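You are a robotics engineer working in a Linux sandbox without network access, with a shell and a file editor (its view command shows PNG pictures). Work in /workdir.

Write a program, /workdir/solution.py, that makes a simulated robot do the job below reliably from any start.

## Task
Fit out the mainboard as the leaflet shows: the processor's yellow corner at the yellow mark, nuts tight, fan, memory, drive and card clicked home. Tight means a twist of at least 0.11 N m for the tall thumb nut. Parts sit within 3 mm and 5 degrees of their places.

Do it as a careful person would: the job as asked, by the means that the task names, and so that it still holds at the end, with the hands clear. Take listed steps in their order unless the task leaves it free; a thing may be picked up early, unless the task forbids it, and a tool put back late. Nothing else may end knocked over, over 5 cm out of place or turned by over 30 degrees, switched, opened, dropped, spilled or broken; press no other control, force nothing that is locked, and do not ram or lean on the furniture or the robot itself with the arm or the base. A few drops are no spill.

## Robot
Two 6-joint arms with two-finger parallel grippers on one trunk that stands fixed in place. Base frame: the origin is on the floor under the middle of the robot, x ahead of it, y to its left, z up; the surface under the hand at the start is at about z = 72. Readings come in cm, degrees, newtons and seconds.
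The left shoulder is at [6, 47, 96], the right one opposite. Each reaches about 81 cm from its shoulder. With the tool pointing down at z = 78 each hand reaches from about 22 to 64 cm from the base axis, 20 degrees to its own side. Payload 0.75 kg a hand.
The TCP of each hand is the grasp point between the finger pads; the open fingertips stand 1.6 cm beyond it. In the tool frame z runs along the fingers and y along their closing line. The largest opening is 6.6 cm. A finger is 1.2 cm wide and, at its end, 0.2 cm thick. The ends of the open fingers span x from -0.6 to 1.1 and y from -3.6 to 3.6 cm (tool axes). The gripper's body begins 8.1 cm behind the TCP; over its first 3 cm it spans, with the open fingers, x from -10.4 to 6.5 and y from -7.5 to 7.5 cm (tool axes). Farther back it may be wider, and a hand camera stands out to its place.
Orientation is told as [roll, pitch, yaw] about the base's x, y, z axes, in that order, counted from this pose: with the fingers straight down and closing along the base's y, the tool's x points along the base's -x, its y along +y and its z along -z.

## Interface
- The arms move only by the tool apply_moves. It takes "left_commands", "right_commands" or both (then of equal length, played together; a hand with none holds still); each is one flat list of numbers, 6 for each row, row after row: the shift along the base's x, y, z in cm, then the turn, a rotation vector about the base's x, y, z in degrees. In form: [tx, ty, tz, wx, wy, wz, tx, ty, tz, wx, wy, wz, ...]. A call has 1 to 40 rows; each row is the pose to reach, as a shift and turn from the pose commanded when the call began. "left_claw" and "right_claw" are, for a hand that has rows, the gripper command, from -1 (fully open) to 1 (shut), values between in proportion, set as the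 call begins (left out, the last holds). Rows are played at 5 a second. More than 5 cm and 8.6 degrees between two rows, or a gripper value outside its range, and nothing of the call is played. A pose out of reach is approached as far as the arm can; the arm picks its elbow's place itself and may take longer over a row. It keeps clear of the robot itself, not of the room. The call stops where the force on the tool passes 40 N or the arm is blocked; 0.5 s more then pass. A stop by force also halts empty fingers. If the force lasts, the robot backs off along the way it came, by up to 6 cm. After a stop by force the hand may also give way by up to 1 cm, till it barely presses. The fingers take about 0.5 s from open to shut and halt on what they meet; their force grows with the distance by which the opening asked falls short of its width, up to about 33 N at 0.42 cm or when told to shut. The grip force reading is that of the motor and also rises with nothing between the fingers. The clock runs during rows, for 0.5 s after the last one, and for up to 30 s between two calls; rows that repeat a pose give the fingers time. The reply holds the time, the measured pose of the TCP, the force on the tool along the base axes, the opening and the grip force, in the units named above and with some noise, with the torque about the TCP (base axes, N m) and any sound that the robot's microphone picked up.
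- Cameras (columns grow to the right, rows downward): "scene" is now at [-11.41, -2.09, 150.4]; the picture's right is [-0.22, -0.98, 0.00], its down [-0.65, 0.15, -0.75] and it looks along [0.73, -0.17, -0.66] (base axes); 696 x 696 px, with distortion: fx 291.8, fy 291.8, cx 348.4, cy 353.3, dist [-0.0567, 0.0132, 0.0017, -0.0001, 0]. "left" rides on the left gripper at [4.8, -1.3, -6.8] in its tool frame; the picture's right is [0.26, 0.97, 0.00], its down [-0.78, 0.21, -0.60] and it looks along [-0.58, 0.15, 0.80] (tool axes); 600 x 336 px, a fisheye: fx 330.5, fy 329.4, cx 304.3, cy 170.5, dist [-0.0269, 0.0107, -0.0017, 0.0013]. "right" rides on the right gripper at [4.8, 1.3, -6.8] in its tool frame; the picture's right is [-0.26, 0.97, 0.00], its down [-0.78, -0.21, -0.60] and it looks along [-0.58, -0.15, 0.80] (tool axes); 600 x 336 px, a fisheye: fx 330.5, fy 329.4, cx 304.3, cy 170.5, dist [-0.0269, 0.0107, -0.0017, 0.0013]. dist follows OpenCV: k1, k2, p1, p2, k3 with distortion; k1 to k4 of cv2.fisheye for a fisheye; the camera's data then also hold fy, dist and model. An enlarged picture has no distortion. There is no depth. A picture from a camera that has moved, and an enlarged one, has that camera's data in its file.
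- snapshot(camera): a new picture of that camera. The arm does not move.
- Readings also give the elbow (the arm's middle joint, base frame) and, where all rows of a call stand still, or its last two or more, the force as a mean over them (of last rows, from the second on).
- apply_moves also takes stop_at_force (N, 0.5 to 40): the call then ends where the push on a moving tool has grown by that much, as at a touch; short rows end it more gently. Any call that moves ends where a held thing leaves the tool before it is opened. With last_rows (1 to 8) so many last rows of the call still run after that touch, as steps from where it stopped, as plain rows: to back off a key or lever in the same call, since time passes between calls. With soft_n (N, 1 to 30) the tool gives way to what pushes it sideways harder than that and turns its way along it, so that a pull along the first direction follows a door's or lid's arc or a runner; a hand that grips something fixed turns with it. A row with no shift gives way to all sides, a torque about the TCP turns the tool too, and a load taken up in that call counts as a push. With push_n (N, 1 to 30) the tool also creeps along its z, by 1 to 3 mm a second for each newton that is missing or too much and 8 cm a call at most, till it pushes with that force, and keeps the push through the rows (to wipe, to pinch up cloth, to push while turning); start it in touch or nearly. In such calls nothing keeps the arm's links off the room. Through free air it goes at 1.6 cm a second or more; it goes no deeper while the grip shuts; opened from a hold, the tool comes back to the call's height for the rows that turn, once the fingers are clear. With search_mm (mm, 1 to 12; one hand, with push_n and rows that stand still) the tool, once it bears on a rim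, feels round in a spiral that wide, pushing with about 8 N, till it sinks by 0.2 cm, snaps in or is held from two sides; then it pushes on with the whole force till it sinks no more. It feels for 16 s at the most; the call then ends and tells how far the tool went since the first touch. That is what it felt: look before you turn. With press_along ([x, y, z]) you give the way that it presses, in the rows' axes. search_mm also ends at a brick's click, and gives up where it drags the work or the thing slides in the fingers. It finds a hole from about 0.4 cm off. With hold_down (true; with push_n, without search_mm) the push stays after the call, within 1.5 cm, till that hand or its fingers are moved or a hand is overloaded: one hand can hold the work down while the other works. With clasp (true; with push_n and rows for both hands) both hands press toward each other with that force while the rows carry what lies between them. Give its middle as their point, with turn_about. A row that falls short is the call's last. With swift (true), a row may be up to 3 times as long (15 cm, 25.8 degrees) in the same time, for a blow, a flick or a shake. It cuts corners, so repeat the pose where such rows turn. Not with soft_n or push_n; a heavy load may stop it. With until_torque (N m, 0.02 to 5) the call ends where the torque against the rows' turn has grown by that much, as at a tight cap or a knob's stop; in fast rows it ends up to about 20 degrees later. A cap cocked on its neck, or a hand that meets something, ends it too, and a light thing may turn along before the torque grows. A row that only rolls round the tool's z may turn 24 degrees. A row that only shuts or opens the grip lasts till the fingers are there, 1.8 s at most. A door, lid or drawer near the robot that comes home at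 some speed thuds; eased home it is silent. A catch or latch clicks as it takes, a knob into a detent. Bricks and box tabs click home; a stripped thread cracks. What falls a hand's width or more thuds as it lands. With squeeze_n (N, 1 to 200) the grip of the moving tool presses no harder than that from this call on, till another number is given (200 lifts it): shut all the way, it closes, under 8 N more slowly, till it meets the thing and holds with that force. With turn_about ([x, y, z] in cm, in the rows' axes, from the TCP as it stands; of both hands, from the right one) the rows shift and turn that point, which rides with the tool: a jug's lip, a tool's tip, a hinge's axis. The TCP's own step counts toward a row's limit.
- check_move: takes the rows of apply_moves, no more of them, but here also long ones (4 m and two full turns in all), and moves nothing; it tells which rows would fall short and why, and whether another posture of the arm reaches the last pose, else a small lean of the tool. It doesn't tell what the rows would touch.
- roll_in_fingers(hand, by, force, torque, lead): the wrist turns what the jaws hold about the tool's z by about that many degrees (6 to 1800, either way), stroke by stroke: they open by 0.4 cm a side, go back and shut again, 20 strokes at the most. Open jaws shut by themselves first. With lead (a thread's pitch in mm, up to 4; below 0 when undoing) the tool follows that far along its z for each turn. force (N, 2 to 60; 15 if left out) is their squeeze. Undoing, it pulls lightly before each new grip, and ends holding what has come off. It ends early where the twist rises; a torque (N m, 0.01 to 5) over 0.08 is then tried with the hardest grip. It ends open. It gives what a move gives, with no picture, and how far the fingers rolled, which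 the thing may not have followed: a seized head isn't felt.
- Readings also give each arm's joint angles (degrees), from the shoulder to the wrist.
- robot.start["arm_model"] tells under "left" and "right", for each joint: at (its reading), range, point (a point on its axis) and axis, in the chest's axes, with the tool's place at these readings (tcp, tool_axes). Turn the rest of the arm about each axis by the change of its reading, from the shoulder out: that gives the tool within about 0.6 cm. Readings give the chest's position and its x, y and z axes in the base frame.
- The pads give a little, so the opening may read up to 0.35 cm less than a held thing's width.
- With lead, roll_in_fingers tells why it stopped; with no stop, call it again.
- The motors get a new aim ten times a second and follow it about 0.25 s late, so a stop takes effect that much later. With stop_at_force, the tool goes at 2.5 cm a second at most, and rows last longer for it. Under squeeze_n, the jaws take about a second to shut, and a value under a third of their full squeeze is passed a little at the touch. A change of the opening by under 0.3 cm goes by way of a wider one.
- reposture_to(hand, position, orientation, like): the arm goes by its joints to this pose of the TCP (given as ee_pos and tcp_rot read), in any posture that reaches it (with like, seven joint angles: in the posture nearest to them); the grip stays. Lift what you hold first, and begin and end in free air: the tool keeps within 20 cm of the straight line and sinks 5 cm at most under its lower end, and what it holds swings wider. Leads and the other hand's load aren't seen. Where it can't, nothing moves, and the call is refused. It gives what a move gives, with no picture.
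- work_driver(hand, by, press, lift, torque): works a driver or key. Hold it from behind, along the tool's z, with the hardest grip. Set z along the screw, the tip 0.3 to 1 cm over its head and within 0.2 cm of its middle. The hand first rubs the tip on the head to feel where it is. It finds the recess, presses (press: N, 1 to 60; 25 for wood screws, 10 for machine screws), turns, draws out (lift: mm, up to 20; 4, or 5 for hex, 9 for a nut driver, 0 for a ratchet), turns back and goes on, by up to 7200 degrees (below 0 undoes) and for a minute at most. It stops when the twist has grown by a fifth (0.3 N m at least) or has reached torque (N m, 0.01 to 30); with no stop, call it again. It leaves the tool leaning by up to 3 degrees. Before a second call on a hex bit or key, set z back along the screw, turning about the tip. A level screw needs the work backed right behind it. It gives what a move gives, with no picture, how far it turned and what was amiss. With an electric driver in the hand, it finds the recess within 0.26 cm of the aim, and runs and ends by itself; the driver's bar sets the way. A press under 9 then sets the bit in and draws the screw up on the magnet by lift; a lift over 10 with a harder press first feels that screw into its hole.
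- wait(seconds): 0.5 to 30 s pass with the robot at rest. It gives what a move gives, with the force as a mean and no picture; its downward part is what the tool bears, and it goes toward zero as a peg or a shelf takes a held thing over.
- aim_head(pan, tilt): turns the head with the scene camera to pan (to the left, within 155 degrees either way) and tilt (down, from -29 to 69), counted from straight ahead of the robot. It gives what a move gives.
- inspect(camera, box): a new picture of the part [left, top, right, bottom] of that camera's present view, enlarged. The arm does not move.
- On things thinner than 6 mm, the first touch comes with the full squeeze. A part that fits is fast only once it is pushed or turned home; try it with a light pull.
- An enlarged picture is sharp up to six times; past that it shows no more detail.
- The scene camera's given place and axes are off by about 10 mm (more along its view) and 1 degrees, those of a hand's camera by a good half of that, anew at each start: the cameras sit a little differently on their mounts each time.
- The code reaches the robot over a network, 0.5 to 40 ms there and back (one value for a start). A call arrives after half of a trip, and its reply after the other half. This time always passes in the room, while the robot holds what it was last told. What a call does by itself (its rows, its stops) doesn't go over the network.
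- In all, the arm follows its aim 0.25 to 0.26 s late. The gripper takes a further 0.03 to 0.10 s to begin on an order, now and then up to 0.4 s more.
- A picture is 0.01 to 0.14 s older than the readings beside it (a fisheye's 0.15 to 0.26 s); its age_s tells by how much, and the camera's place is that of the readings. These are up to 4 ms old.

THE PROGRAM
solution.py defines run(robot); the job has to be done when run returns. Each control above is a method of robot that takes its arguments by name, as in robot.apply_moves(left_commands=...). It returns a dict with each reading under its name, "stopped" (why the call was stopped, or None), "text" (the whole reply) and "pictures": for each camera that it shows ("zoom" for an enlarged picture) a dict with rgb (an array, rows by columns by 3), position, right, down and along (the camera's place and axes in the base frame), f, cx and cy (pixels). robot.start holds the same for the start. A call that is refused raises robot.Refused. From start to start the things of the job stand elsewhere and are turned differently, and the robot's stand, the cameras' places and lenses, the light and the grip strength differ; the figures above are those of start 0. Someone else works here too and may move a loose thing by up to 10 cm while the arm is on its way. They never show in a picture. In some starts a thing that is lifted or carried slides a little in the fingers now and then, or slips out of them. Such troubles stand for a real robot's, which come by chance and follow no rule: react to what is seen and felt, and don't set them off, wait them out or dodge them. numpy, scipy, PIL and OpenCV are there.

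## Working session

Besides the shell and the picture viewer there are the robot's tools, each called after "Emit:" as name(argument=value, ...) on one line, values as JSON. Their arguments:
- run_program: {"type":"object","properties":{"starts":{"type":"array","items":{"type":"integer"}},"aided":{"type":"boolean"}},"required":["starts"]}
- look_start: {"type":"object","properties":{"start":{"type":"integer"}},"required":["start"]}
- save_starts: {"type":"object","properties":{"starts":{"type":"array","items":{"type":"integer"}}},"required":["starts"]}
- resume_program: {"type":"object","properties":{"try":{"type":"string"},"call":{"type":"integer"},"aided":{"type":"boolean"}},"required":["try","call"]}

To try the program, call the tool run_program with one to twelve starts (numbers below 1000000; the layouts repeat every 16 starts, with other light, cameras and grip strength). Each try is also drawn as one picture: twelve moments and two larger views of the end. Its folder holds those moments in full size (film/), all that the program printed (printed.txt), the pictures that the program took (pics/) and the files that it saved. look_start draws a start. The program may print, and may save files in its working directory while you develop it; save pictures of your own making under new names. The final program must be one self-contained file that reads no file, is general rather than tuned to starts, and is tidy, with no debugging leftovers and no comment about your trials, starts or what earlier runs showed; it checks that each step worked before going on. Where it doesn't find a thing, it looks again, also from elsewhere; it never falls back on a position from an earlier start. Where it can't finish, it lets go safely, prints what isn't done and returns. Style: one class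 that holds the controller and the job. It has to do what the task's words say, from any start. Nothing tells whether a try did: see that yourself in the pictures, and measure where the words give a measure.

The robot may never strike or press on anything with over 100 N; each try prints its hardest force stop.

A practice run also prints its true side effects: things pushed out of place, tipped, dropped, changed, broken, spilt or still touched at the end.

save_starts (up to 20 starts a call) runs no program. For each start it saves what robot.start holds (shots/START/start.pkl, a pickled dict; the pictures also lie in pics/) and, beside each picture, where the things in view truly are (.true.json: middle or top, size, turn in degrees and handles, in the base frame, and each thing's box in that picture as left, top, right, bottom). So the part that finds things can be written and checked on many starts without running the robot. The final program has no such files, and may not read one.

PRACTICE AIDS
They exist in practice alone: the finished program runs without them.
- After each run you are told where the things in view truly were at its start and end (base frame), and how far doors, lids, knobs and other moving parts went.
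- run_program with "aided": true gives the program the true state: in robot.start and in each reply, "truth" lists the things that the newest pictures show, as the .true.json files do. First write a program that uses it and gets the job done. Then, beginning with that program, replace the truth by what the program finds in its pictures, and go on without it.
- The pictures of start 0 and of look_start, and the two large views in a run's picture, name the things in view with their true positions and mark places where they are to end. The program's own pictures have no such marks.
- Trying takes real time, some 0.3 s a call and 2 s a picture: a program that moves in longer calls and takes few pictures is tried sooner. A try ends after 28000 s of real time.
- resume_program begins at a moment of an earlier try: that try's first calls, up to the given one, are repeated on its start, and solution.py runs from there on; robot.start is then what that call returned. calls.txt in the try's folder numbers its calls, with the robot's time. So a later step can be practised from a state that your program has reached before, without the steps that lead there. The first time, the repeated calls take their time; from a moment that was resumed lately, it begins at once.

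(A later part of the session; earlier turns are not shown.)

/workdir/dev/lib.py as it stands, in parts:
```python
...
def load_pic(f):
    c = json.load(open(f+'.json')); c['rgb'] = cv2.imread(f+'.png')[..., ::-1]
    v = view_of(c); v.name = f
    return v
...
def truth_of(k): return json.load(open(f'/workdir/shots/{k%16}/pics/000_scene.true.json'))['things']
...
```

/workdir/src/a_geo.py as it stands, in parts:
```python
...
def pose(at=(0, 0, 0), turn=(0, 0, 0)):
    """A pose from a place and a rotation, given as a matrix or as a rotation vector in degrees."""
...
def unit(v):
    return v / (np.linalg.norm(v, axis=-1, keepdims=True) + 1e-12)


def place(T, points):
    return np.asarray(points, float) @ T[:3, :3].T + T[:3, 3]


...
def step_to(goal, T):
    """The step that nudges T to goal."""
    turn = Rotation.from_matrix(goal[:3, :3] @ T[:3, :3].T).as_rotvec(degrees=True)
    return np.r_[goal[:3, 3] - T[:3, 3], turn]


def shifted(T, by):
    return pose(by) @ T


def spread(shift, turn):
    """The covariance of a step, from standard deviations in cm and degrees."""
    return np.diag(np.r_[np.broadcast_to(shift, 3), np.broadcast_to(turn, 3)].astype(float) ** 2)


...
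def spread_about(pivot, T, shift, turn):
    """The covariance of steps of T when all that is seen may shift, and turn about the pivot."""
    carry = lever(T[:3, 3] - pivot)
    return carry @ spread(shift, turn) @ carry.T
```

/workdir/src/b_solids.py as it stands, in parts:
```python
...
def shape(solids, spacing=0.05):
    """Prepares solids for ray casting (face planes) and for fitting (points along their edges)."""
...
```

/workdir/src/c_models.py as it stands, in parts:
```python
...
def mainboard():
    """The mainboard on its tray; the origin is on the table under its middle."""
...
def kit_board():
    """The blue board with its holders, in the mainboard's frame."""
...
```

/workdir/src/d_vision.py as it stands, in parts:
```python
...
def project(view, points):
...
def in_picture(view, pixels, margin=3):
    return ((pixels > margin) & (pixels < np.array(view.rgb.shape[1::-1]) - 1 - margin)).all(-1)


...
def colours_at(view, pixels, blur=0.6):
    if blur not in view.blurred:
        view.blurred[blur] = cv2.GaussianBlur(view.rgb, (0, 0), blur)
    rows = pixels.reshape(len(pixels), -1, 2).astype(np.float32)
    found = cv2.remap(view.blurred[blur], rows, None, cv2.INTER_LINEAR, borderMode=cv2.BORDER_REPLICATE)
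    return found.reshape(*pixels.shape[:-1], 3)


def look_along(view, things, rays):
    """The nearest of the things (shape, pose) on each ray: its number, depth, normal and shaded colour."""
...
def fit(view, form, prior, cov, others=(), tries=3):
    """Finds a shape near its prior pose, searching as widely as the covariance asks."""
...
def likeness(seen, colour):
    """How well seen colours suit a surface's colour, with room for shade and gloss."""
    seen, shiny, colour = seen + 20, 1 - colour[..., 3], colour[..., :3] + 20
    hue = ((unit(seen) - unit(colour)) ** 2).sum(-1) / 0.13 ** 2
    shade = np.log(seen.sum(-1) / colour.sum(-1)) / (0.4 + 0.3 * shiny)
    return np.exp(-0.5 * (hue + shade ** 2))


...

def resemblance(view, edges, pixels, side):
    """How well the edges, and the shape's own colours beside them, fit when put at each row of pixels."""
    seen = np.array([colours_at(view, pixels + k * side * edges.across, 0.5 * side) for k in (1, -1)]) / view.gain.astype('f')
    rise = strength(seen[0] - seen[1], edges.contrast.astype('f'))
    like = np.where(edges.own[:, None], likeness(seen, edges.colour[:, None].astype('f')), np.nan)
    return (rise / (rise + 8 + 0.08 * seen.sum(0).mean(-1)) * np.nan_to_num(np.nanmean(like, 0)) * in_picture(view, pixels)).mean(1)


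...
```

View /workdir/view/m.png

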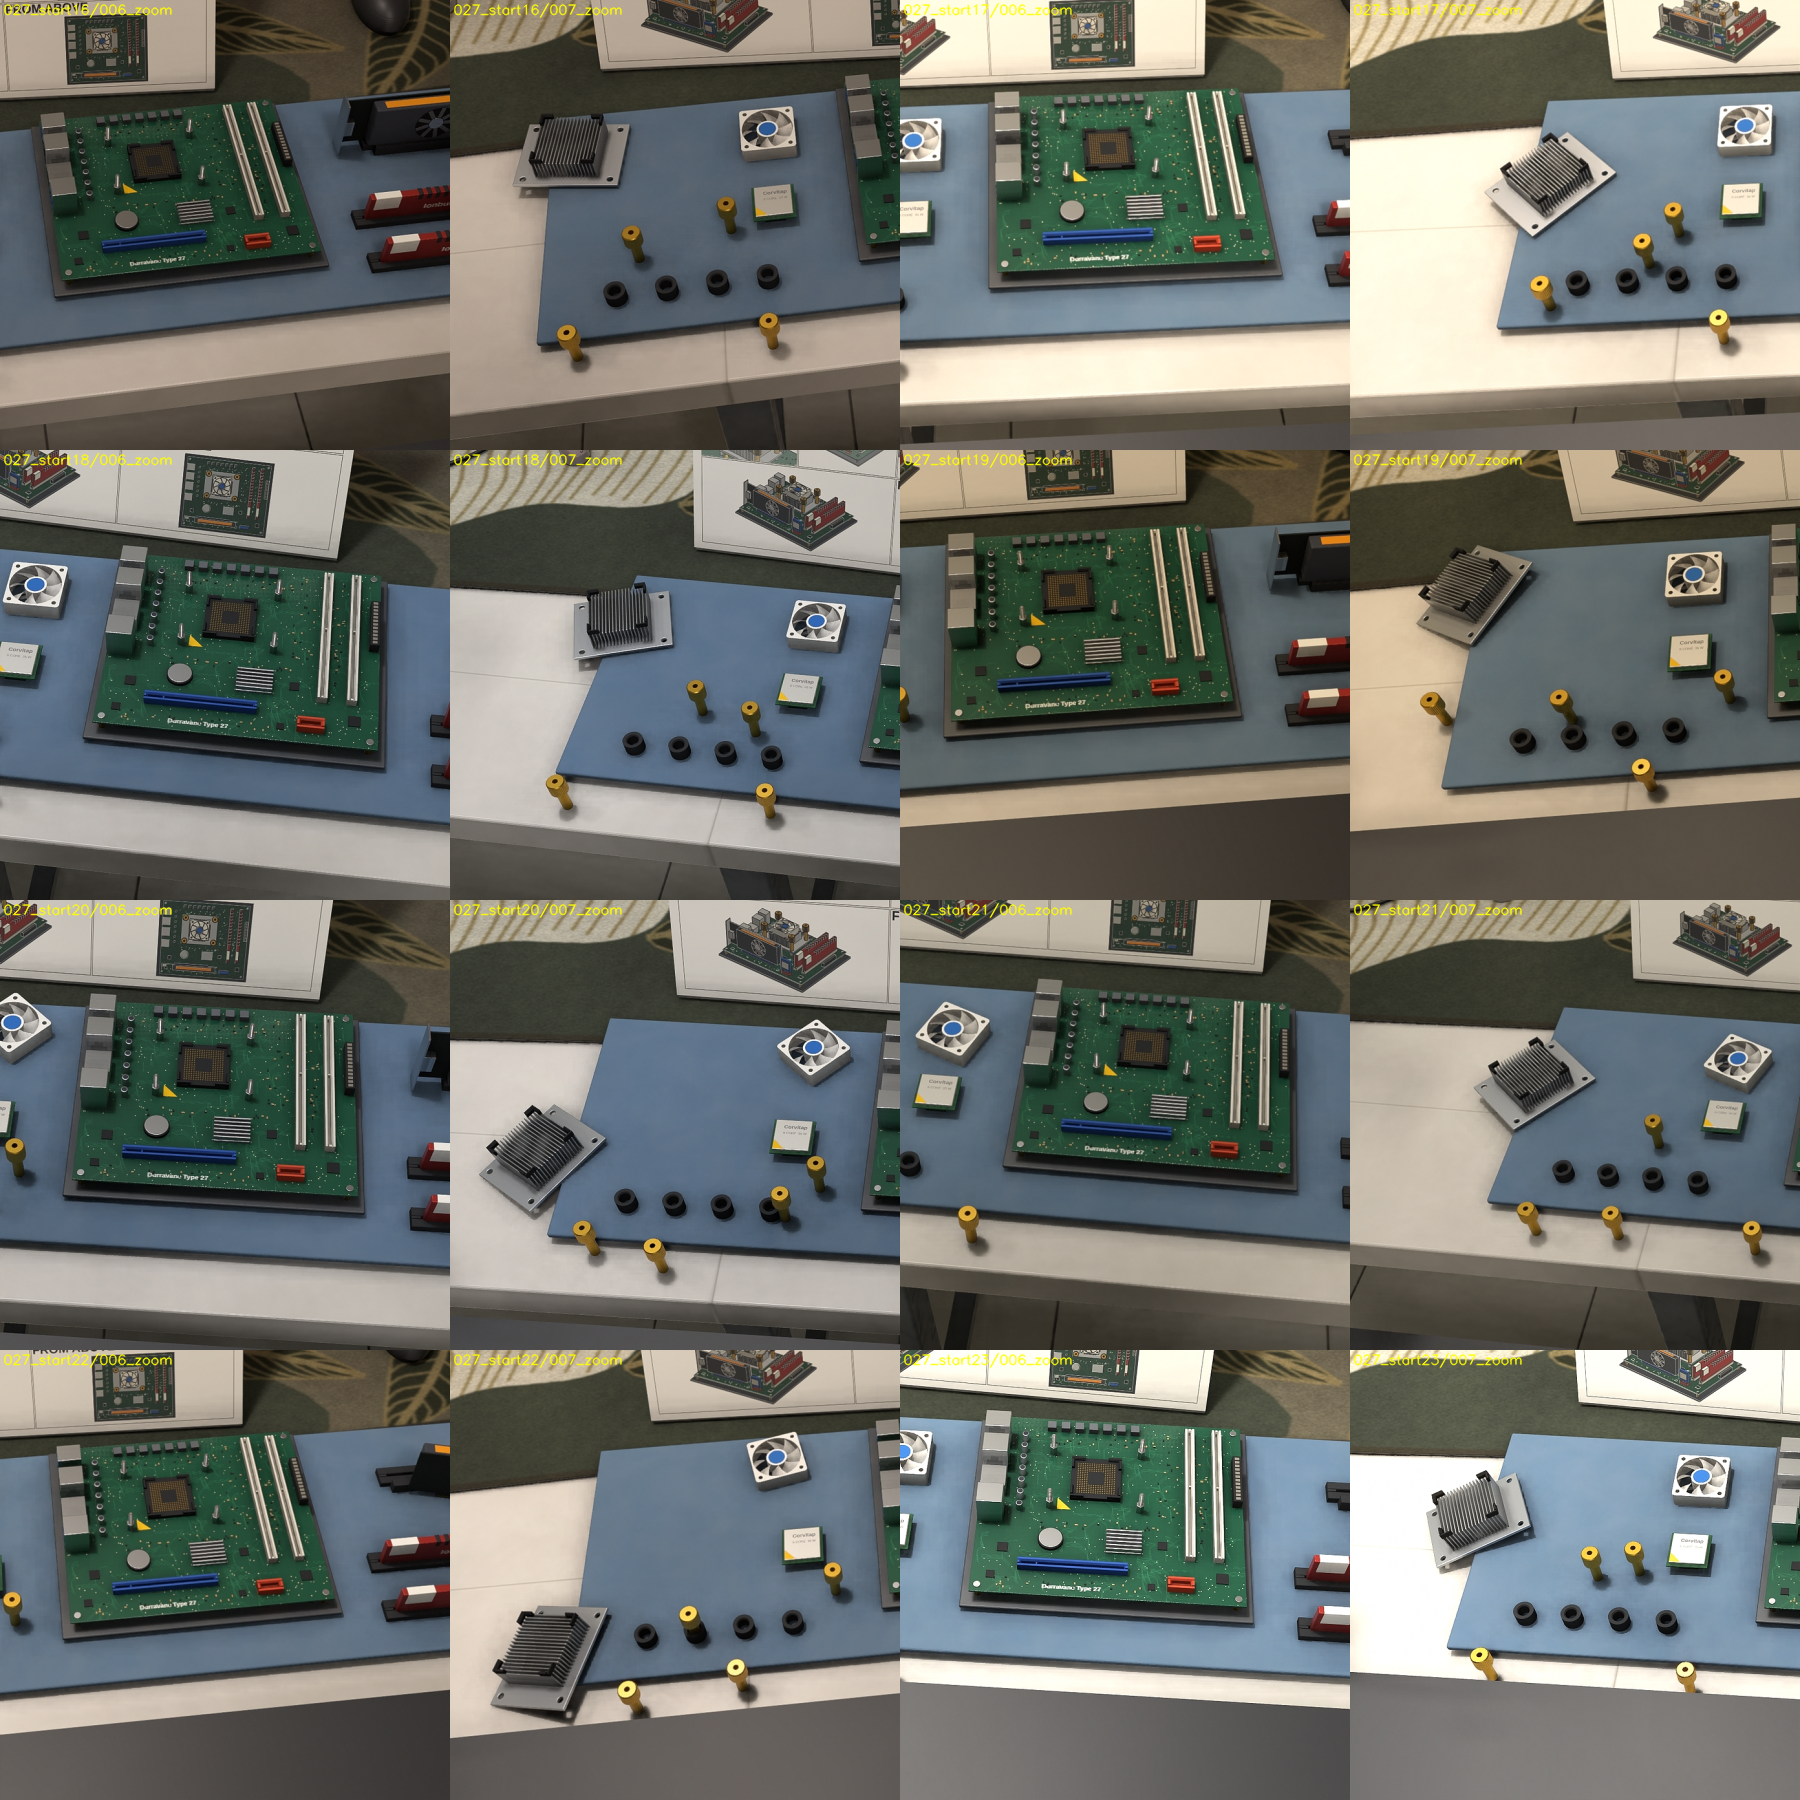

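Emit:
run_program(starts=[24,25,26,27,28,29,30,31], aided=true)

```text
start 24: the program ran to its end; ended at 5 s after 7 calls; force stops 0; side effects: none; picture: runs/028_start24/film.png
truly, at the start (base frame, cm): processor middle [42.0, 11.0, 74.4], turned -90.0 degrees; finned heatsink middle [36.9, 32.3, 74.4], turned 25.0 degrees; tall thumb nut middle [36.8, 10.7, 75.1], turned -32.0 degrees; tall thumb nut middle [32.5, 13.6, 75.1], turned -15.0 degrees; tall thumb nut middle [38.7, 19.7, 75.1], turned -11.0 degrees; tall thumb nut middle [32.5, 22.6, 75.1], turned 150.0 degrees; white heatsink fan middle [50.5, 11.0, 73.9], turned -90.0 degrees; red memory stick middle [34.9, -31.5, 75.0], turned 180.0 degrees; red memory stick middle [39.9, -31.5, 75.0], turned 180.0 degrees; plug-in drive middle [37.5, -43.0, 75.0], turned -90.0 degrees; graphics card middle [47.6, -33.1, 75.2], turned -97.0 degrees; test mainboard middle [45.3, -8.0, 75.6], turned -90.0 degrees; blue kit board middle [43.5, -8.0, 73.2], turned -90.0 degrees; mainboard leaflet middle [70.8, 4.4, 85.7], turned -94.0 degrees
truly, at the end (base frame, cm): processor middle [42.0, 11.0, 74.4], turned -90.0 degrees; finned heatsink middle [36.9, 32.3, 74.4], turned 25.0 degrees; tall thumb nut middle [36.8, 10.7, 75.1], turned -32.0 degrees; tall thumb nut middle [32.5, 13.6, 75.1], turned -15.0 degrees; tall thumb nut middle [38.7, 19.7, 75.1], turned -11.0 degrees; tall thumb nut middle [32.5, 22.6, 75.1], turned 150.0 degrees; white heatsink fan middle [50.5, 11.0, 73.9], turned -90.0 degrees; red memory stick middle [34.9, -31.5, 75.0], turned 180.0 degrees; red memory stick middle [39.9, -31.5, 75.0], turned 180.0 degrees; plug-in drive middle [37.5, -43.0,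 75.0], turned -90.0 degrees; graphics card middle [47.6, -33.1, 75.2], turned -97.0 degrees; blue brush middle [32.0, 66.3, 72.3], turned -82.0 degrees; plastic spudger middle [36.0, 66.0, 72.2], turned -94.0 degrees; laptop battery middle [33.0, -69.0, 72.8], turned -89.0 degrees; solid state drive middle [42.0, -65.0, 72.7], turned -92.0 degrees; alcohol pad middle [44.0, 65.0, 73.4], turned -90.0 degrees

start 25: the program ran to its end; ended at 6 s after 7 calls; force stops 0; side effects: none; picture: runs/028_start25/film.png
truly, at the start (base frame, cm): processor middle [37.0, 6.0, 74.4], turned -90.0 degrees; finned heatsink middle [41.5, 23.8, 74.6], turned 161.0 degrees; tall thumb nut middle [27.2, 0.9, 75.1], turned -165.0 degrees; tall thumb nut middle [31.2, 11.4, 75.1], turned -113.0 degrees; tall thumb nut middle [32.0, 17.0, 75.1], turned 163.0 degrees; tall thumb nut middle [26.7, 22.0, 75.1], turned -172.0 degrees; white heatsink fan middle [45.5, 6.0, 73.9], turned -90.0 degrees; red memory stick middle [29.9, -36.5, 75.0], turned 180.0 degrees; red memory stick middle [34.9, -36.5, 75.0], turned 180.0 degrees; plug-in drive middle [32.4, -48.0, 75.0], turned -90.0 degrees; graphics card middle [50.5, -36.3, 74.0], turned -102.0 degrees; test mainboard middle [40.3, -13.0, 75.6], turned -90.0 degrees; blue kit board middle [38.5, -13.0, 73.2], turned -90.0 degrees; mainboard leaflet middle [62.9, -0.7, 85.7], turned -91.0 degrees; computer mouse middle [65.4, -40.9, 74.1], turned -94.0 degrees
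truly, at the end (base frame, cm): processor middle [37.0, 6.0, 74.4], turned -90.0 degrees; finned heatsink middle [41.5, 23.8, 74.6], turned 161.0 degrees; tall thumb nut middle [27.2, 0.9, 75.1], turned -165.0 degrees; tall thumb nut middle [31.2, 11.4, 75.1], turned -113.0 degrees; tall thumb nut middle [32.0, 17.0, 75.1], turned 163.0 degrees; tall thumb nut middle [26.7, 22.0, 75.1], turned -172.0 degrees; white heatsink fan middle [45.5, 6.0, 73.9], turned -90.0 degrees; red memory stick middle [29.9, -36.5, 75.0], turned 180.0 degrees; red memory stick middle [34.9, -36.5, 75.0], turned 180.0 degrees; plug-in drive middle [32.4, -48.0, 75.0], turned -90.0 degrees; graphics card middle [50.5, -36.3, 74.0], turned -102.0 degrees; blue brush middle [27.0, 61.3, 72.3], turned -82.0 degrees; plastic spudger middle [31.0, 61.0, 72.2], turned -94.0 degrees; alcohol pad middle [39.0, 60.0, 73.4], turned -90.0 degrees; solid state drive middle [37.0, -70.0, 72.7], turned -92.0 degrees; laptop battery middle [28.0, -74.0, 72.8], turned -89.0 degrees

start 26: the program ran to its end; ended at 5 s after 7 calls; force stops 0; side effects: none; picture: runs/028_start26/film.png
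truly, at the start (base frame, cm): processor middle [42.0, 16.0, 74.4], turned -90.0 degrees; finned heatsink middle [50.7, 28.0, 74.6], turned -76.0 degrees; tall thumb nut middle [29.3, 15.2, 73.9], turned -167.0 degrees; tall thumb nut middle [29.5, 19.0, 73.9], turned 49.0 degrees; tall thumb nut middle [34.5, 25.4, 75.1], turned -90.0 degrees; tall thumb nut middle [39.0, 32.5, 75.1], turned -36.0 degrees; white heatsink fan middle [50.5, 16.0, 73.9], turned -90.0 degrees; red memory stick middle [34.9, -26.5, 75.0], turned 180.0 degrees; red memory stick middle [39.9, -26.5, 75.0], turned 180.0 degrees; plug-in drive middle [37.5, -38.0, 75.0], turned -90.0 degrees; graphics card middle [51.5, -38.5, 74.0], turned 32.0 degrees; blue kit board middle [43.5, -3.0, 73.2], turned -90.0 degrees; test mainboard middle [45.3, -3.0, 75.6], turned -90.0 degrees; computer mouse middle [70.4, -30.9, 74.1], turned -94.0 degrees; mainboard leaflet middle [68.6, 7.4, 85.7], turned -90.0 degrees
truly, at the end (base frame, cm): processor middle [42.0, 16.0, 74.4], turned -90.0 degrees; finned heatsink middle [50.7, 28.0, 74.6], turned -76.0 degrees; tall thumb nut middle [29.3, 15.2, 73.9], turned -167.0 degrees; tall thumb nut middle [29.5, 19.0, 73.9], turned 49.0 degrees; tall thumb nut middle [34.5, 25.4, 75.1], turned -90.0 degrees; tall thumb nut middle [39.0, 32.5, 75.1], turned -36.0 degrees; white heatsink fan middle [50.5, 16.0, 73.9], turned -90.0 degrees; red memory stick middle [34.9, -26.5, 75.0], turned 180.0 degrees; red memory stick middle [39.9, -26.5, 75.0], turned 180.0 degrees; plug-in drive middle [37.5, -38.0, 75.0], turned -90.0 degrees; graphics card middle [51.5, -38.5, 74.0], turned 32.0 degrees; laptop battery middle [33.0, -64.0, 72.8], turned -89.0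 degrees; solid state drive middle [42.0, -60.0, 72.7], turned -92.0 degrees; blue brush middle [32.0, 71.3, 72.3], turned -82.0 degrees; plastic spudger middle [36.0, 71.0, 72.2], turned -94.0 degrees; blue parts tray middle [37.5, -71.0, 72.9], turned -90.0 degrees

start 27: the program ran to its end; ended at 5 s after 7 calls; force stops 0; side effects: none; picture: runs/028_start27/film.png
truly, at the start (base frame, cm): processor middle [47.0, 11.0, 74.4], turned -90.0 degrees; finned heatsink middle [52.2, 32.5, 74.4], turned -103.0 degrees; tall thumb nut middle [42.3, 7.4, 75.1], turned -114.0 degrees; tall thumb nut middle [40.8, 13.2, 75.1], turned -100.0 degrees; tall thumb nut middle [37.6, 18.3, 75.1], turned -99.0 degrees; tall thumb nut middle [40.6, 29.3, 75.1], turned -167.0 degrees; white heatsink fan middle [53.8, 11.7, 73.9], turned -69.0 degrees; red memory stick middle [39.9, -31.5, 75.0], turned 180.0 degrees; red memory stick middle [44.9, -31.5, 75.0], turned 180.0 degrees; plug-in drive middle [42.5, -43.0, 75.0], turned -90.0 degrees; graphics card middle [53.9, -41.0, 74.7], turned 102.0 degrees; blue kit board middle [48.5, -8.0, 73.2], turned -90.0 degrees; test mainboard middle [50.3, -8.0, 75.6], turned -90.0 degrees; computer mouse middle [75.4, -35.9, 74.1], turned -94.0 degrees; solid state drive middle [47.0, -65.0, 72.7], turned -92.0 degrees
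truly, at the end (base frame, cm): processor middle [47.0, 11.0, 74.4], turned -90.0 degrees; finned heatsink middle [52.2, 32.5, 74.4], turned -103.0 degrees; tall thumb nut middle [42.3, 7.4, 75.1], turned -114.0 degrees; tall thumb nut middle [40.8, 13.2, 75.1], turned -100.0 degrees; tall thumb nut middle [37.6, 18.3, 75.1], turned -99.0 degrees; tall thumb nut middle [40.6, 29.3, 75.1], turned -167.0 degrees; white heatsink fan middle [53.8, 11.7, 73.9], turned -69.0 degrees; red memory stick middle [39.9, -31.5, 75.0], turned 180.0 degrees; red memory stick middle [44.9, -31.5, 75.0], turned 180.0 degrees; plug-in drive middle [42.5, -43.0, 75.0], turned -90.0 degrees; graphics card middle [53.9, -41.0, 74.7], turned 102.0 degrees; blue brush middle [37.0, 66.3, 72.3], turned -82.0 degrees; laptop battery middle [38.0, -69.0, 72.8], turned -89.0 degrees; plastic spudger middle [41.0, 66.0, 72.2], turned -94.0 degrees; solid state drive middle [47.0, -65.0, 72.7], turned -92.0 degrees; alcohol pad middle [49.0, 65.0, 73.4], turned -90.0 degrees

start 28: the program ran to its end; ended at 6 s after 7 calls; force stops 0; side effects: none; picture: runs/028_start28/film.png
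truly, at the start (base frame, cm): processor middle [37.0, 1.0, 74.4], turned -90.0 degrees; finned heatsink middle [46.6, 15.3, 74.6], turned 15.0 degrees; tall thumb nut middle [24.7, 0.4, 73.9], turned 51.0 degrees; tall thumb nut middle [23.9, 7.8, 73.9], turned -114.0 degrees; tall thumb nut middle [32.7, 14.8, 75.1], turned -4.0 degrees; tall thumb nut middle [24.8, 17.5, 73.9], turned 79.0 degrees; white heatsink fan middle [44.1, 2.9, 73.9], turned 26.0 degrees; red memory stick middle [29.9, -41.5, 75.0], turned -180.0 degrees; red memory stick middle [34.9, -41.5, 75.0], turned -180.0 degrees; plug-in drive middle [32.5, -53.0, 75.0], turned -90.0 degrees; graphics card middle [43.8, -42.0, 76.7], turned -90.0 degrees; test mainboard middle [40.3, -18.0, 75.6], turned -90.0 degrees; blue kit board middle [38.5, -18.0, 73.2], turned -90.0 degrees; mainboard leaflet middle [66.0, -4.7, 85.7], turned -94.0 degrees; computer mouse middle [65.4, -45.9, 74.1], turned -94.0 degrees
truly, at the end (base frame, cm): processor middle [37.0, 1.0, 74.4], turned -90.0 degrees; finned heatsink middle [46.6, 15.3, 74.6], turned 15.0 degrees; tall thumb nut middle [24.7, 0.4, 73.9], turned 51.0 degrees; tall thumb nut middle [23.9, 7.8, 73.9], turned -114.0 degrees; tall thumb nut middle [32.7, 14.8, 75.1], turned -4.0 degrees; tall thumb nut middle [24.8, 17.5, 73.9], turned 79.0 degrees; white heatsink fan middle [44.1, 2.9, 73.9], turned 26.0 degrees; red memory stick middle [29.9, -41.5, 75.0], turned -180.0 degrees; red memory stick middle [34.9, -41.5, 75.0], turned -180.0 degrees; plug-in drive middle [32.5, -53.0, 75.0], turned -90.0 degrees; graphics card middle [43.8, -42.0, 76.7], turned -90.0 degrees; blue brush middle [27.0, 56.3, 72.3], turned -82.0 degrees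; plastic spudger middle [31.0, 56.0, 72.2], turned -94.0 degrees; alcohol pad middle [39.0, 55.0, 73.4], turned -90.0 degrees; blue kit board middle [38.5, -18.0, 73.2], turned -90.0 degrees; solid state drive middle [37.0, -75.0, 72.7], turned -92.0 degrees

start 29: the program ran to its end; ended at 5 s after 7 calls; force stops 0; side effects: none; picture: runs/028_start29/film.png
truly, at the start (base frame, cm): processor middle [47.0, 21.0, 74.4], turned -90.0 degrees; finned heatsink middle [50.0, 32.9, 74.6], turned 44.0 degrees; tall thumb nut middle [42.6, 21.4, 75.1], turned 28.0 degrees; tall thumb nut middle [36.8, 25.3, 75.1], turned 29.0 degrees; tall thumb nut middle [35.5, 32.2, 73.9], turned 28.0 degrees; tall thumb nut middle [40.7, 36.9, 75.1], turned -63.0 degrees; white heatsink fan middle [55.5, 21.0, 73.9], turned -90.0 degrees; red memory stick middle [39.9, -21.5, 75.0], turned 180.0 degrees; red memory stick middle [44.9, -21.5, 75.0], turned 180.0 degrees; plug-in drive middle [42.5, -33.0, 75.0], turned -90.0 degrees; graphics card middle [53.8, -22.0, 76.7], turned -90.0 degrees; blue kit board middle [48.5, 2.0, 73.2], turned -90.0 degrees; test mainboard middle [50.3, 2.0, 75.6], turned -90.0 degrees; mainboard leaflet middle [77.0, 15.7, 85.7], turned -94.0 degrees
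truly, at the end (base frame, cm): processor middle [47.0, 21.0, 74.4], turned -90.0 degrees; finned heatsink middle [50.0, 32.9, 74.6], turned 44.0 degrees; tall thumb nut middle [42.6, 21.4, 75.1], turned 28.0 degrees; tall thumb nut middle [36.8, 25.3, 75.1], turned 29.0 degrees; tall thumb nut middle [35.5, 32.2, 73.9], turned 28.0 degrees; tall thumb nut middle [40.7, 36.9, 75.1], turned -63.0 degrees; white heatsink fan middle [55.5, 21.0, 73.9], turned -90.0 degrees; red memory stick middle [39.9, -21.5, 75.0], turned 180.0 degrees; red memory stick middle [44.9, -21.5, 75.0], turned 180.0 degrees; plug-in drive middle [42.5, -33.0, 75.0], turned -90.0 degrees; graphics card middle [53.8, -22.0, 76.7], turned -90.0 degrees; laptop battery middle [38.0, -59.0, 72.8], turned -89.0 degrees; solid state drive middle [47.0, -55.0, 72.7], turned -92.0 degrees; blue parts tray middle [42.5, -66.0, 72.9], turned -90.0 degrees; solid state drive middle [47.0, -66.5, 72.7], turned -87.0 degrees; blue brush middle [37.0, 76.3, 72.3], turned -82.0 degrees

start 30: the program ran to its end; ended at 6 s after 7 calls; force stops 0; side effects: none; picture: runs/028_start30/film.png
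truly, at the start (base frame, cm): processor middle [37.0, 6.0, 74.4], turned -90.0 degrees; finned heatsink middle [40.7, 16.0, 74.6], turned -5.0 degrees; tall thumb nut middle [32.6, 7.8, 75.1], turned 167.0 degrees; tall thumb nut middle [31.0, 12.9, 75.1], turned -44.0 degrees; tall thumb nut middle [26.7, 17.5, 75.1], turned 16.0 degrees; tall thumb nut middle [27.7, 23.8, 75.1], turned -127.0 degrees; white heatsink fan middle [44.0, 4.6, 73.9], turned 41.0 degrees; red memory stick middle [29.9, -36.5, 75.0], turned 180.0 degrees; red memory stick middle [34.9, -36.5, 75.0], turned 180.0 degrees; plug-in drive middle [32.5, -48.0, 75.0], turned -90.0 degrees; graphics card middle [45.8, -28.5, 74.0], turned 180.0 degrees; test mainboard middle [40.3, -13.0, 75.6], turned -90.0 degrees; blue kit board middle [38.5, -13.0, 73.2], turned -90.0 degrees; mainboard leaflet middle [66.6, 1.3, 85.7], turned -96.0 degrees
truly, at the end (base frame, cm): processor middle [37.0, 6.0, 74.4], turned -90.0 degrees; finned heatsink middle [40.7, 16.0, 74.6], turned -5.0 degrees; tall thumb nut middle [32.6, 7.8, 75.1], turned 167.0 degrees; tall thumb nut middle [31.0, 12.9, 75.1], turned -44.0 degrees; tall thumb nut middle [26.7, 17.5, 75.1], turned 16.0 degrees; tall thumb nut middle [27.7, 23.8, 75.1], turned -127.0 degrees; white heatsink fan middle [44.0, 4.6, 73.9], turned 41.0 degrees; red memory stick middle [29.9, -36.5, 75.0], turned 180.0 degrees; red memory stick middle [34.9, -36.5, 75.0], turned 180.0 degrees; plug-in drive middle [32.5, -48.0, 75.0], turned -90.0 degrees; graphics card middle [45.8, -28.5, 74.0], turned 180.0 degrees; blue brush middle [27.0, 61.3, 72.3], turned -82.0 degrees; plastic spudger middle [31.0, 61.0, 72.2], turned -94.0 degrees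; alcohol pad middle [39.0, 60.0, 73.4], turned -90.0 degrees; solid state drive middle [37.0, -70.0, 72.7], turned -92.0 degrees; laptop battery middle [28.0, -74.0, 72.8], turned -89.0 degrees

start 31: the program ran to its end; ended at 5 s after 7 calls; force stops 0; side effects: none; picture: runs/028_start31/film.png
truly, at the start (base frame, cm): processor middle [42.0, 16.0, 74.4], turned -90.0 degrees; finned heatsink middle [38.5, 39.2, 74.0], turned 24.0 degrees; tall thumb nut middle [29.7, 16.6, 72.8], turned -7.0 degrees; tall thumb nut middle [34.5, 21.2, 75.1], turned -90.0 degrees; tall thumb nut middle [37.1, 25.6, 75.1], turned 23.0 degrees; tall thumb nut middle [37.4, 29.1, 75.1], turned -177.0 degrees; white heatsink fan middle [50.5, 16.0, 73.9], turned -90.0 degrees; red memory stick middle [34.9, -26.5, 75.0], turned 180.0 degrees; red memory stick middle [39.9, -26.5, 75.0], turned 180.0 degrees; plug-in drive middle [37.5, -38.0, 75.0], turned -90.0 degrees; graphics card middle [48.8, -27.0, 76.7], turned -90.0 degrees; test mainboard middle [45.3, -3.0, 75.6], turned -90.0 degrees; blue kit board middle [43.5, -3.0, 73.2], turned -90.0 degrees; mainboard leaflet middle [69.0, 9.1, 85.7], turned -92.0 degrees; computer mouse middle [70.4, -30.9, 74.1], turned -94.0 degrees
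truly, at the end (base frame, cm): processor middle [42.0, 16.0, 74.4], turned -90.0 degrees; finned heatsink middle [38.5, 39.2, 74.0], turned 24.0 degrees; tall thumb nut middle [29.7, 16.6, 72.8], turned -7.0 degrees; tall thumb nut middle [34.5, 21.2, 75.1], turned -90.0 degrees; tall thumb nut middle [37.1, 25.6, 75.1], turned 23.0 degrees; tall thumb nut middle [37.4, 29.1, 75.1], turned -177.0 degrees; white heatsink fan middle [50.5, 16.0, 73.9], turned -90.0 degrees; red memory stick middle [34.9, -26.5, 75.0], turned 180.0 degrees; red memory stick middle [39.9, -26.5, 75.0], turned 180.0 degrees; plug-in drive middle [37.5, -38.0, 75.0], turned -90.0 degrees; graphics card middle [48.8, -27.0, 76.7], turned -90.0 degrees; laptop battery middle [33.0, -64.0, 72.8], turned -89.0 degrees; solid state drive middle [42.0, -60.0, 72.7], turned -92.0 degrees; blue brush middle [32.0, 71.3, 72.3], turned -82.0 degrees; plastic spudger middle [36.0, 71.0, 72.2], turned -94.0 degrees; blue parts tray middle [37.5, -71.0, 72.9], turned -90.0 degrees
```

```bash
cd /workdir; python3 - <<'E'
s=open('src/d_vision.py').read()
s=s[:s.index('def resemblance')]
s+='''def pattern(view, form, T, side, others=(), count=40):
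    """What a shape at T looks like from afar: spots on it with their colours, and pairs of spots across its rim."""
    eye, corners = view.pose[:3, 3], place(T, form.corners)
    centre = (corners.min(0) + corners.max(0)) / 2
    right = unit(np.cross(view.pose[:3, 1], centre - eye))
    steps = np.linspace(-1, 1, 48) * (np.linalg.norm(corners - centre, axis=1).max() + 2 * side)
    rays = (centre - eye + steps[:, None] * right + steps[:, None, None] * unit(np.cross(centre - eye, right))).reshape(-1, 3)
    met, random = look_along(view, [(form, T), *others], rays), np.random.default_rng(0)
    own, blur = met.thing == 0, 0.6 * side / (steps[1] - steps[0])
    layers = cv2.GaussianBlur(np.c_[own, (np.c_[met.colour, met.depth.clip(0, 9)] * own[:, None])].reshape(48, 48, -1), (0, 0), blur)
    cover, slope = layers[..., 0].ravel(), np.reshape(np.gradient(layers[..., 0]), (2, -1)).T
    mean = layers.reshape(len(rays), -1)[:, 1:] / cover.clip(1e-9)[:, None]
    inner = np.flatnonzero(own & (cover > 0.85 * cover.max()))
    rim = np.flatnonzero(np.abs(cover - 0.5) < 0.25)
    if min(len(inner), len(rim)) < 8:
        return None
    rarity = np.linalg.norm(mean[inner, :3] - np.median(mean[inner, :3], 0), axis=1) + 25
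    inner, rim = random.choice(inner, count, p=rarity / rarity.sum()), random.choice(rim, count)
    inward = unit(slope[rim]) @ [unit(rays[48] - rays[0]), right] * side
    points = eye + rays * mean[:, 4:]
    return Record(points=np.r_[points[inner], points[rim] + inward, points[rim] - inward], colour=mean[inner, :4].astype('f'))


def resemblance(view, look, pixels, blur):
    """How well a pattern fits when its spots are put at each row of pixels."""
    inner, within, without = np.split(colours_at(view, pixels, blur) / view.gain.astype('f'), 3, 1)
    rise = np.sqrt(((within - without) ** 2).sum(-1))
    rim = (rise / (rise + 10 + 0.1 * (within + without).mean(-1))).mean(1)
    a, b = (np.log(c + 20) - np.log(c + 20).mean(-2, keepdims=True) for c in (inner, look.colour[:, :3]))
    agree = ((a * b).mean((1, 2)) + 0.01) / np.sqrt(((a ** 2).mean((1, 2)) + 0.01) * ((b ** 2).mean() + 0.01))
    return likeness(inner, look.colour).mean(1) * rim * (0.3 + 0.7 * agree.clip(0)) * in_picture(view, pixels).mean(1)


def search(view, form, turns, middle, reach, others=(), tries=5):
    """Looks all over a square for a shape in any of the given turns, standing at about the height of the square's middle.

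    Gives the likeliest finds, each with its pose and its score."""
    centre = form.points.mean(0)
    radius = np.linalg.norm(form.points - centre, axis=1).max()
    cell = max(radius / 14, 0.25)
    blur = round(float(0.6 * cell * view.f[0] / np.linalg.norm(middle - view.pose[:3, 3])), 1)
    steps = np.arange(-reach, reach, 1.3 * cell)
    spots = middle + np.stack(np.meshgrid(steps, steps, 0), -1).reshape(-1, 3)
    spots = spots[in_picture(view, project(view, spots))]
    pixels = project(view, spots)
    slopes = np.stack([project(view, spots + axis) - pixels for axis in (X, Y, Z)], 1)
    poses, values = [], []
    for turn, period in turns:
        for yaw in np.linspace(0, period, int(period * DEG * radius / cell / 2.2) + 1, endpoint=False):
            T = pose(turn=yaw * Z) @ turn
            T[:3, 3] = -(place(T, centre) * [1, 1, 0] + place(T, form.corners).min(0) * Z)
            look = pattern(view, form, shifted(T, middle), cell)
            if look:
                poses.append(T)
                values.append(resemblance(view, look, (pixels[:, None] + (look.points - middle) @ slopes).astype('f'), blur))
    values, finds = np.array(values), []
    for _ in range(tries * (values.size > 0)):
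        t, s = np.unravel_index(values.argmax(), values.shape)
        coarse = values[t, s]  #DEV
        turned = np.array([np.linalg.norm(step_to(T, poses[t])[3:]) > 40 for T in poses])
        values[np.ix_(~turned | (radius < 3), np.linalg.norm(spots - spots[s], axis=1) < 0.5 * radius)] = 0
        found = fit(view, form, shifted(poses[t], spots[s]), spread(1.5 * cell, (7, 7, 5)), others, 2)
        look = pattern(view, form, found.pose, cell / 2, others, 150)
        found.score = found.support * resemblance(view, look, project(view, look.points)[None], blur / 2)[0] if look else 0
        found.coarse, found.rank = coarse, len(finds)  #DEV
        finds.append(found)
    return sorted(finds, key=lambda found: -found.score)
'''
open('src/d_vision.py','w').write(s)
E
cat > dev/t24.py <<'E'
exec(open('/workdir/dev/lib.py').read())
M=shape(mainboard())
for k in range(16,32):
    v=load_pic(glob.glob(f'/workdir/runs/02[78]_start{k}')[0]+'/pics/005_scene'); t0=time.time()
    F=search(v,M,[(np.eye(4),360)],np.array([45,0,73.2]),40,tries=3)
    b=[t for t in truth_of(k) if t['name']=='test mainboard'][0]['centre']
    print(k,[f'{f.rank} c{f.coarse:.2f} s{f.score:.2f} {f.support:.2f}' for f in F],step_to(F[0].pose,pose((b[0],b[1],72))),round(time.time()-t0,1))
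E
python3 dev/t24.py
```

```text
16 ['0 c0.33 s0.00 0.77', '1 c0.23 s0.00 0.44', '2 c0.22 s0.00 0.31'] [ 0.99  2.53 -1.27  0.38  0.21  0.29] 2.1
17 ['0 c0.44 s0.00 0.73', '1 c0.31 s0.00 0.46', '2 c0.28 s0.00 0.44'] [ 0.37 -1.93 -0.88 -0.5  -0.52 -1.17] 2.0
18 ['0 c0.46 s0.00 0.75', '1 c0.26 s0.00 0.40', '2 c0.25 s0.00 0.42'] [-2.03 -0.07 -0.18 -0.59  0.55 -0.17] 2.0
19 ['0 c0.26 s0.00 0.72', '1 c0.23 s0.00 0.46', '2 c0.23 s0.00 0.31'] [0.59 2.47 0.75 0.76 0.08 1.03] 1.9
20 ['0 c0.38 s0.00 0.73', '1 c0.27 s0.00 0.40', '2 c0.25 s0.00 0.38'] [-1.83  1.13  0.22  0.19  0.8   0.11] 2.0
21 ['0 c0.37 s0.00 0.72', '1 c0.24 s0.00 0.40', '2 c0.23 s0.00 0.35'] [ 1.09 -1.49 -0.59 -0.61 -0.62 -0.7 ] 1.9
22 ['0 c0.40 s0.00 0.74', '1 c0.28 s0.00 0.42', '2 c0.26 s0.00 0.45'] [ 1.71  0.74 -1.96  0.   -1.01  0.22] 2.0
23 ['0 c0.40 s0.00 0.77', '1 c0.32 s0.00 0.48', '2 c0.28 s0.00 0.60'] [ 1.81  2.1   0.63  0.33 -0.08  0.46] 2.0
24 ['0 c0.42 s0.00 0.77', '1 c0.27 s0.00 0.51', '2 c0.26 s0.00 0.46'] [ 1.09  0.42 -3.14 -0.28  0.02  0.49] 2.0
25 ['0 c0.34 s0.00 0.73', '1 c0.26 s0.00 0.31', '2 c0.25 s0.00 0.43'] [-1.35 -0.    1.5  -1.24 -0.36 -0.46] 2.0Traceback (most recent call last):
  File "/workdir/dev/t24.py", line 4, in <module>
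    v=load_pic(glob.glob(f'/workdir/runs/02[78]_start{k}')[0]+'/pics/005_scene'); t0=time.time()
  File "<string>", line 10, in load_pic
FileNotFoundError: [Errno 2] No such file or directory: '/workdir/runs/028_start26/pics/005_scene.json'
```

```bash
cd /workdir; python3 - <<'E'
s=open('src/d_vision.py').read()
s=s.replace("rim = np.flatnonzero(np.abs(cover - 0.5) < 0.25)","rim = np.flatnonzero(own & (np.linalg.norm(slope, axis=1) > 0.7 * np.abs(slope).max()))")
s=s.replace("inward = unit(slope[rim]) @ [unit(rays[48] - rays[0]), right] * side\n    points = eye + rays * mean[:, 4:]\n    return Record(points=np.r_[points[inner], points[rim] + inward, points[rim] - inward], colour=mean[inner, :4].astype('f'))",
"inward = unit(slope[rim]) @ [unit(rays[48] - rays[0]), right]\n    points = eye + rays * mean[:, 4:]\n    return Record(points=np.r_[points[inner], points[rim] + inward * (side - cell / 2), points[rim] - inward * (side + cell / 2)],\n                  colour=mean[inner, :4].astype('f'))")
s=s.replace("own, blur = met.thing == 0, 0.6 * side / (steps[1] - steps[0])","own, cell = met.thing == 0, steps[1] - steps[0]")
s=s.replace("layers = cv2.GaussianBlur(np.c_[own, (np.c_[met.colour, met.depth.clip(0, 9)] * own[:, None])].reshape(48, 48, -1), (0, 0), blur)",
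"layers = (np.c_[own, met.colour, met.depth.clip(0, 9)] * own[:, None]).reshape(48, 48, -1)\n    layers = cv2.GaussianBlur(layers, (0, 0), 0.6 * side / cell)")
open('src/d_vision.py','w').write(s)
E
ls runs/028_start26/pics; cat runs/028_start26/log.txt runs/028_start26/calls.txt | cut -c1-200
cat > dev/t25.py <<'E'
# scene poses in the board frame for the survey pictures
exec(open('/workdir/dev/lib.py').read())
BENCH=shape(mainboard()+kit_board()); out={}
for k in range(16,32):
    d=glob.glob(f'/workdir/runs/02[78]_start{k}')[0]; Z3=[f[:-4] for f in sorted(glob.glob(d+'/pics/*zoom.png'))]
    b=[t for t in truth_of(k) if t['name']=='test mainboard'][0]['centre']; T=pose((b[0],b[1],72))
    V=[load_pic(z) for z in Z3]; cov=spread_about(V[0].pose[:3,3],T,1.2,1.2); S=[]
    for v in V:
        f=fit(v,BENCH,T,cov); T,cov=f.pose,f.cov; S.append(round(f.support,2))
    out[k]=(Z3,T); print(k,S,step_to(T,pose((b[0],b[1],72))),np.sqrt(np.diag(cov)), step_to(V[1].pose,V[0].pose))
pickle.dump(out,open('/workdir/dev/survey.pkl','wb'))
E
python3 dev/t25.py
```

```text
000_left.json
000_left.png
000_right.json
000_right.png
000_scene.json
000_scene.png
004_scene.json
004_scene.png
005_zoom.json
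005_zoom.png
006_zoom.json
006_zoom.png
007_zoom.json
007_zoom.png
[1 1s] took over [-0.02  0.02  0.03  0.05 -0.27 -0.02]
[2 2s] took over [ 0.01 -0.01  0.02  0.   -0.01  0.01]
1 0.9 s reposture_to
2 1.7 s reposture_to
3 4.8 s apply_moves
4 4.8 s snapshot
5 4.8 s inspect
6 4.9 s inspect
7 4.9 s inspect
16 [np.float64(0.84), np.float64(0.85), np.float64(0.77)] [ 0.67  2.44 -1.18  0.74  0.28  0.46] [0.01 0.   0.01 0.02 0.02 0.02] [0. 0. 0. 0. 0. 0.]
17 [np.float64(0.82), np.float64(0.84), np.float64(0.79)] [ 0.13 -2.02 -0.74 -0.03  0.06 -1.17] [0.01 0.   0.01 0.02 0.03 0.01] [0. 0. 0. 0. 0. 0.]
18 [np.float64(0.82), np.float64(0.87), np.float64(0.7)] [-2.31 -0.23 -0.03  0.01  0.92 -0.24] [0.01 0.   0.01 0.02 0.02 0.01] [0. 0. 0. 0. 0. 0.]
19 [np.float64(0.81), np.float64(0.85), np.float64(0.76)] [ 0.78  2.35  0.31  0.5  -0.09  0.83] [0.01 0.   0.01 0.02 0.03 0.01] [0. 0. 0. 0. 0. 0.]
20 [np.float64(0.81), np.float64(0.85), np.float64(0.77)] [-1.83  1.02  0.09  0.23  0.8  -0.05] [0.01 0.   0.01 0.02 0.02 0.01] [0. 0. 0. 0. 0. 0.]
21 [np.float64(0.81), np.float64(0.83), np.float64(0.74)] [ 0.76 -1.65 -0.38 -0.41 -0.34 -0.81] [0.01 0.   0.01 0.02 0.02 0.02] [0. 0. 0. 0. 0. 0.]
22 [np.float64(0.85), np.float64(0.84), np.float64(0.75)] [ 1.4   0.66 -1.73  0.18 -0.37  0.24] [0.01 0.   0.01 0.02 0.03 0.01] [0. 0. 0. 0. 0. 0.]
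23 [np.float64(0.84), np.float64(0.87), np.float64(0.75)] [1.91 1.98 0.35 0.56 0.16 0.53] [0.01 0.   0.01 0.02 0.03 0.01] [0. 0. 0. 0. 0. 0.]
24 [np.float64(0.82), np.float64(0.86), np.float64(0.71)] [ 0.85  0.32 -3.01 -0.13  0.45  0.54] [0.01 0.   0.01 0.02 0.03 0.02] [ 0.   -0.01  0.    0.    0.    0.  ]
25 [np.float64(0.84), np.float64(0.85), np.float64(0.82)] [-1.5  -0.05  1.5  -0.52 -0.3  -0.34] [0.01 0.   0.01 0.02 0.03 0.01] [0. 0. 0. 0. 0. 0.]
26 [np.float64(0.8), np.float64(0.85), np.float64(0.76)] [ 0.82 -2.26 -0.72 -1.1  -0.06 -0.01] [0.01 0.   0.01 0.02 0.02 0.02] [0. 0. 0. 0. 0. 0.]
27 [np.float64(0.86), np.float64(0.86), np.float64(0.79)] [-0.8  -0.09 -0.88  0.53  0.43  0.49] [0.01 0.   0.01 0.02 0.02 0.02] [0. 0. 0. 0. 0. 0.]
28 [np.float64(0.85), np.float64(0.87), np.float64(0.83)] [-1.16 -2.02  1.24 -1.06  0.74  0.12] [0.01 0.   0.01 0.02 0.03 0.01] [0. 0. 0. 0. 0. 0.]
29 [np.float64(0.82), np.float64(0.85), np.float64(0.75)] [-2.76 -1.34 -0.64 -0.26  1.57 -0.11] [0.01 0.   0.01 0.02 0.02 0.01] [0. 0. 0. 0. 0. 0.]
30 [np.float64(0.88), np.float64(0.9), np.float64(0.84)] [ 0.25 -2.1   0.12 -1.21  0.08 -0.48] [0.01 0.   0.01 0.02 0.03 0.01] [0. 0. 0. 0. 0. 0.]
31 [np.float64(0.78), np.float64(0.86), np.float64(0.74)] [-1.4   0.02 -2.41 -0.12  1.56  0.41] [0.01 0.   0.01 0.02 0.02 0.01] [0. 0. 0. 0. 0. 0.]
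```

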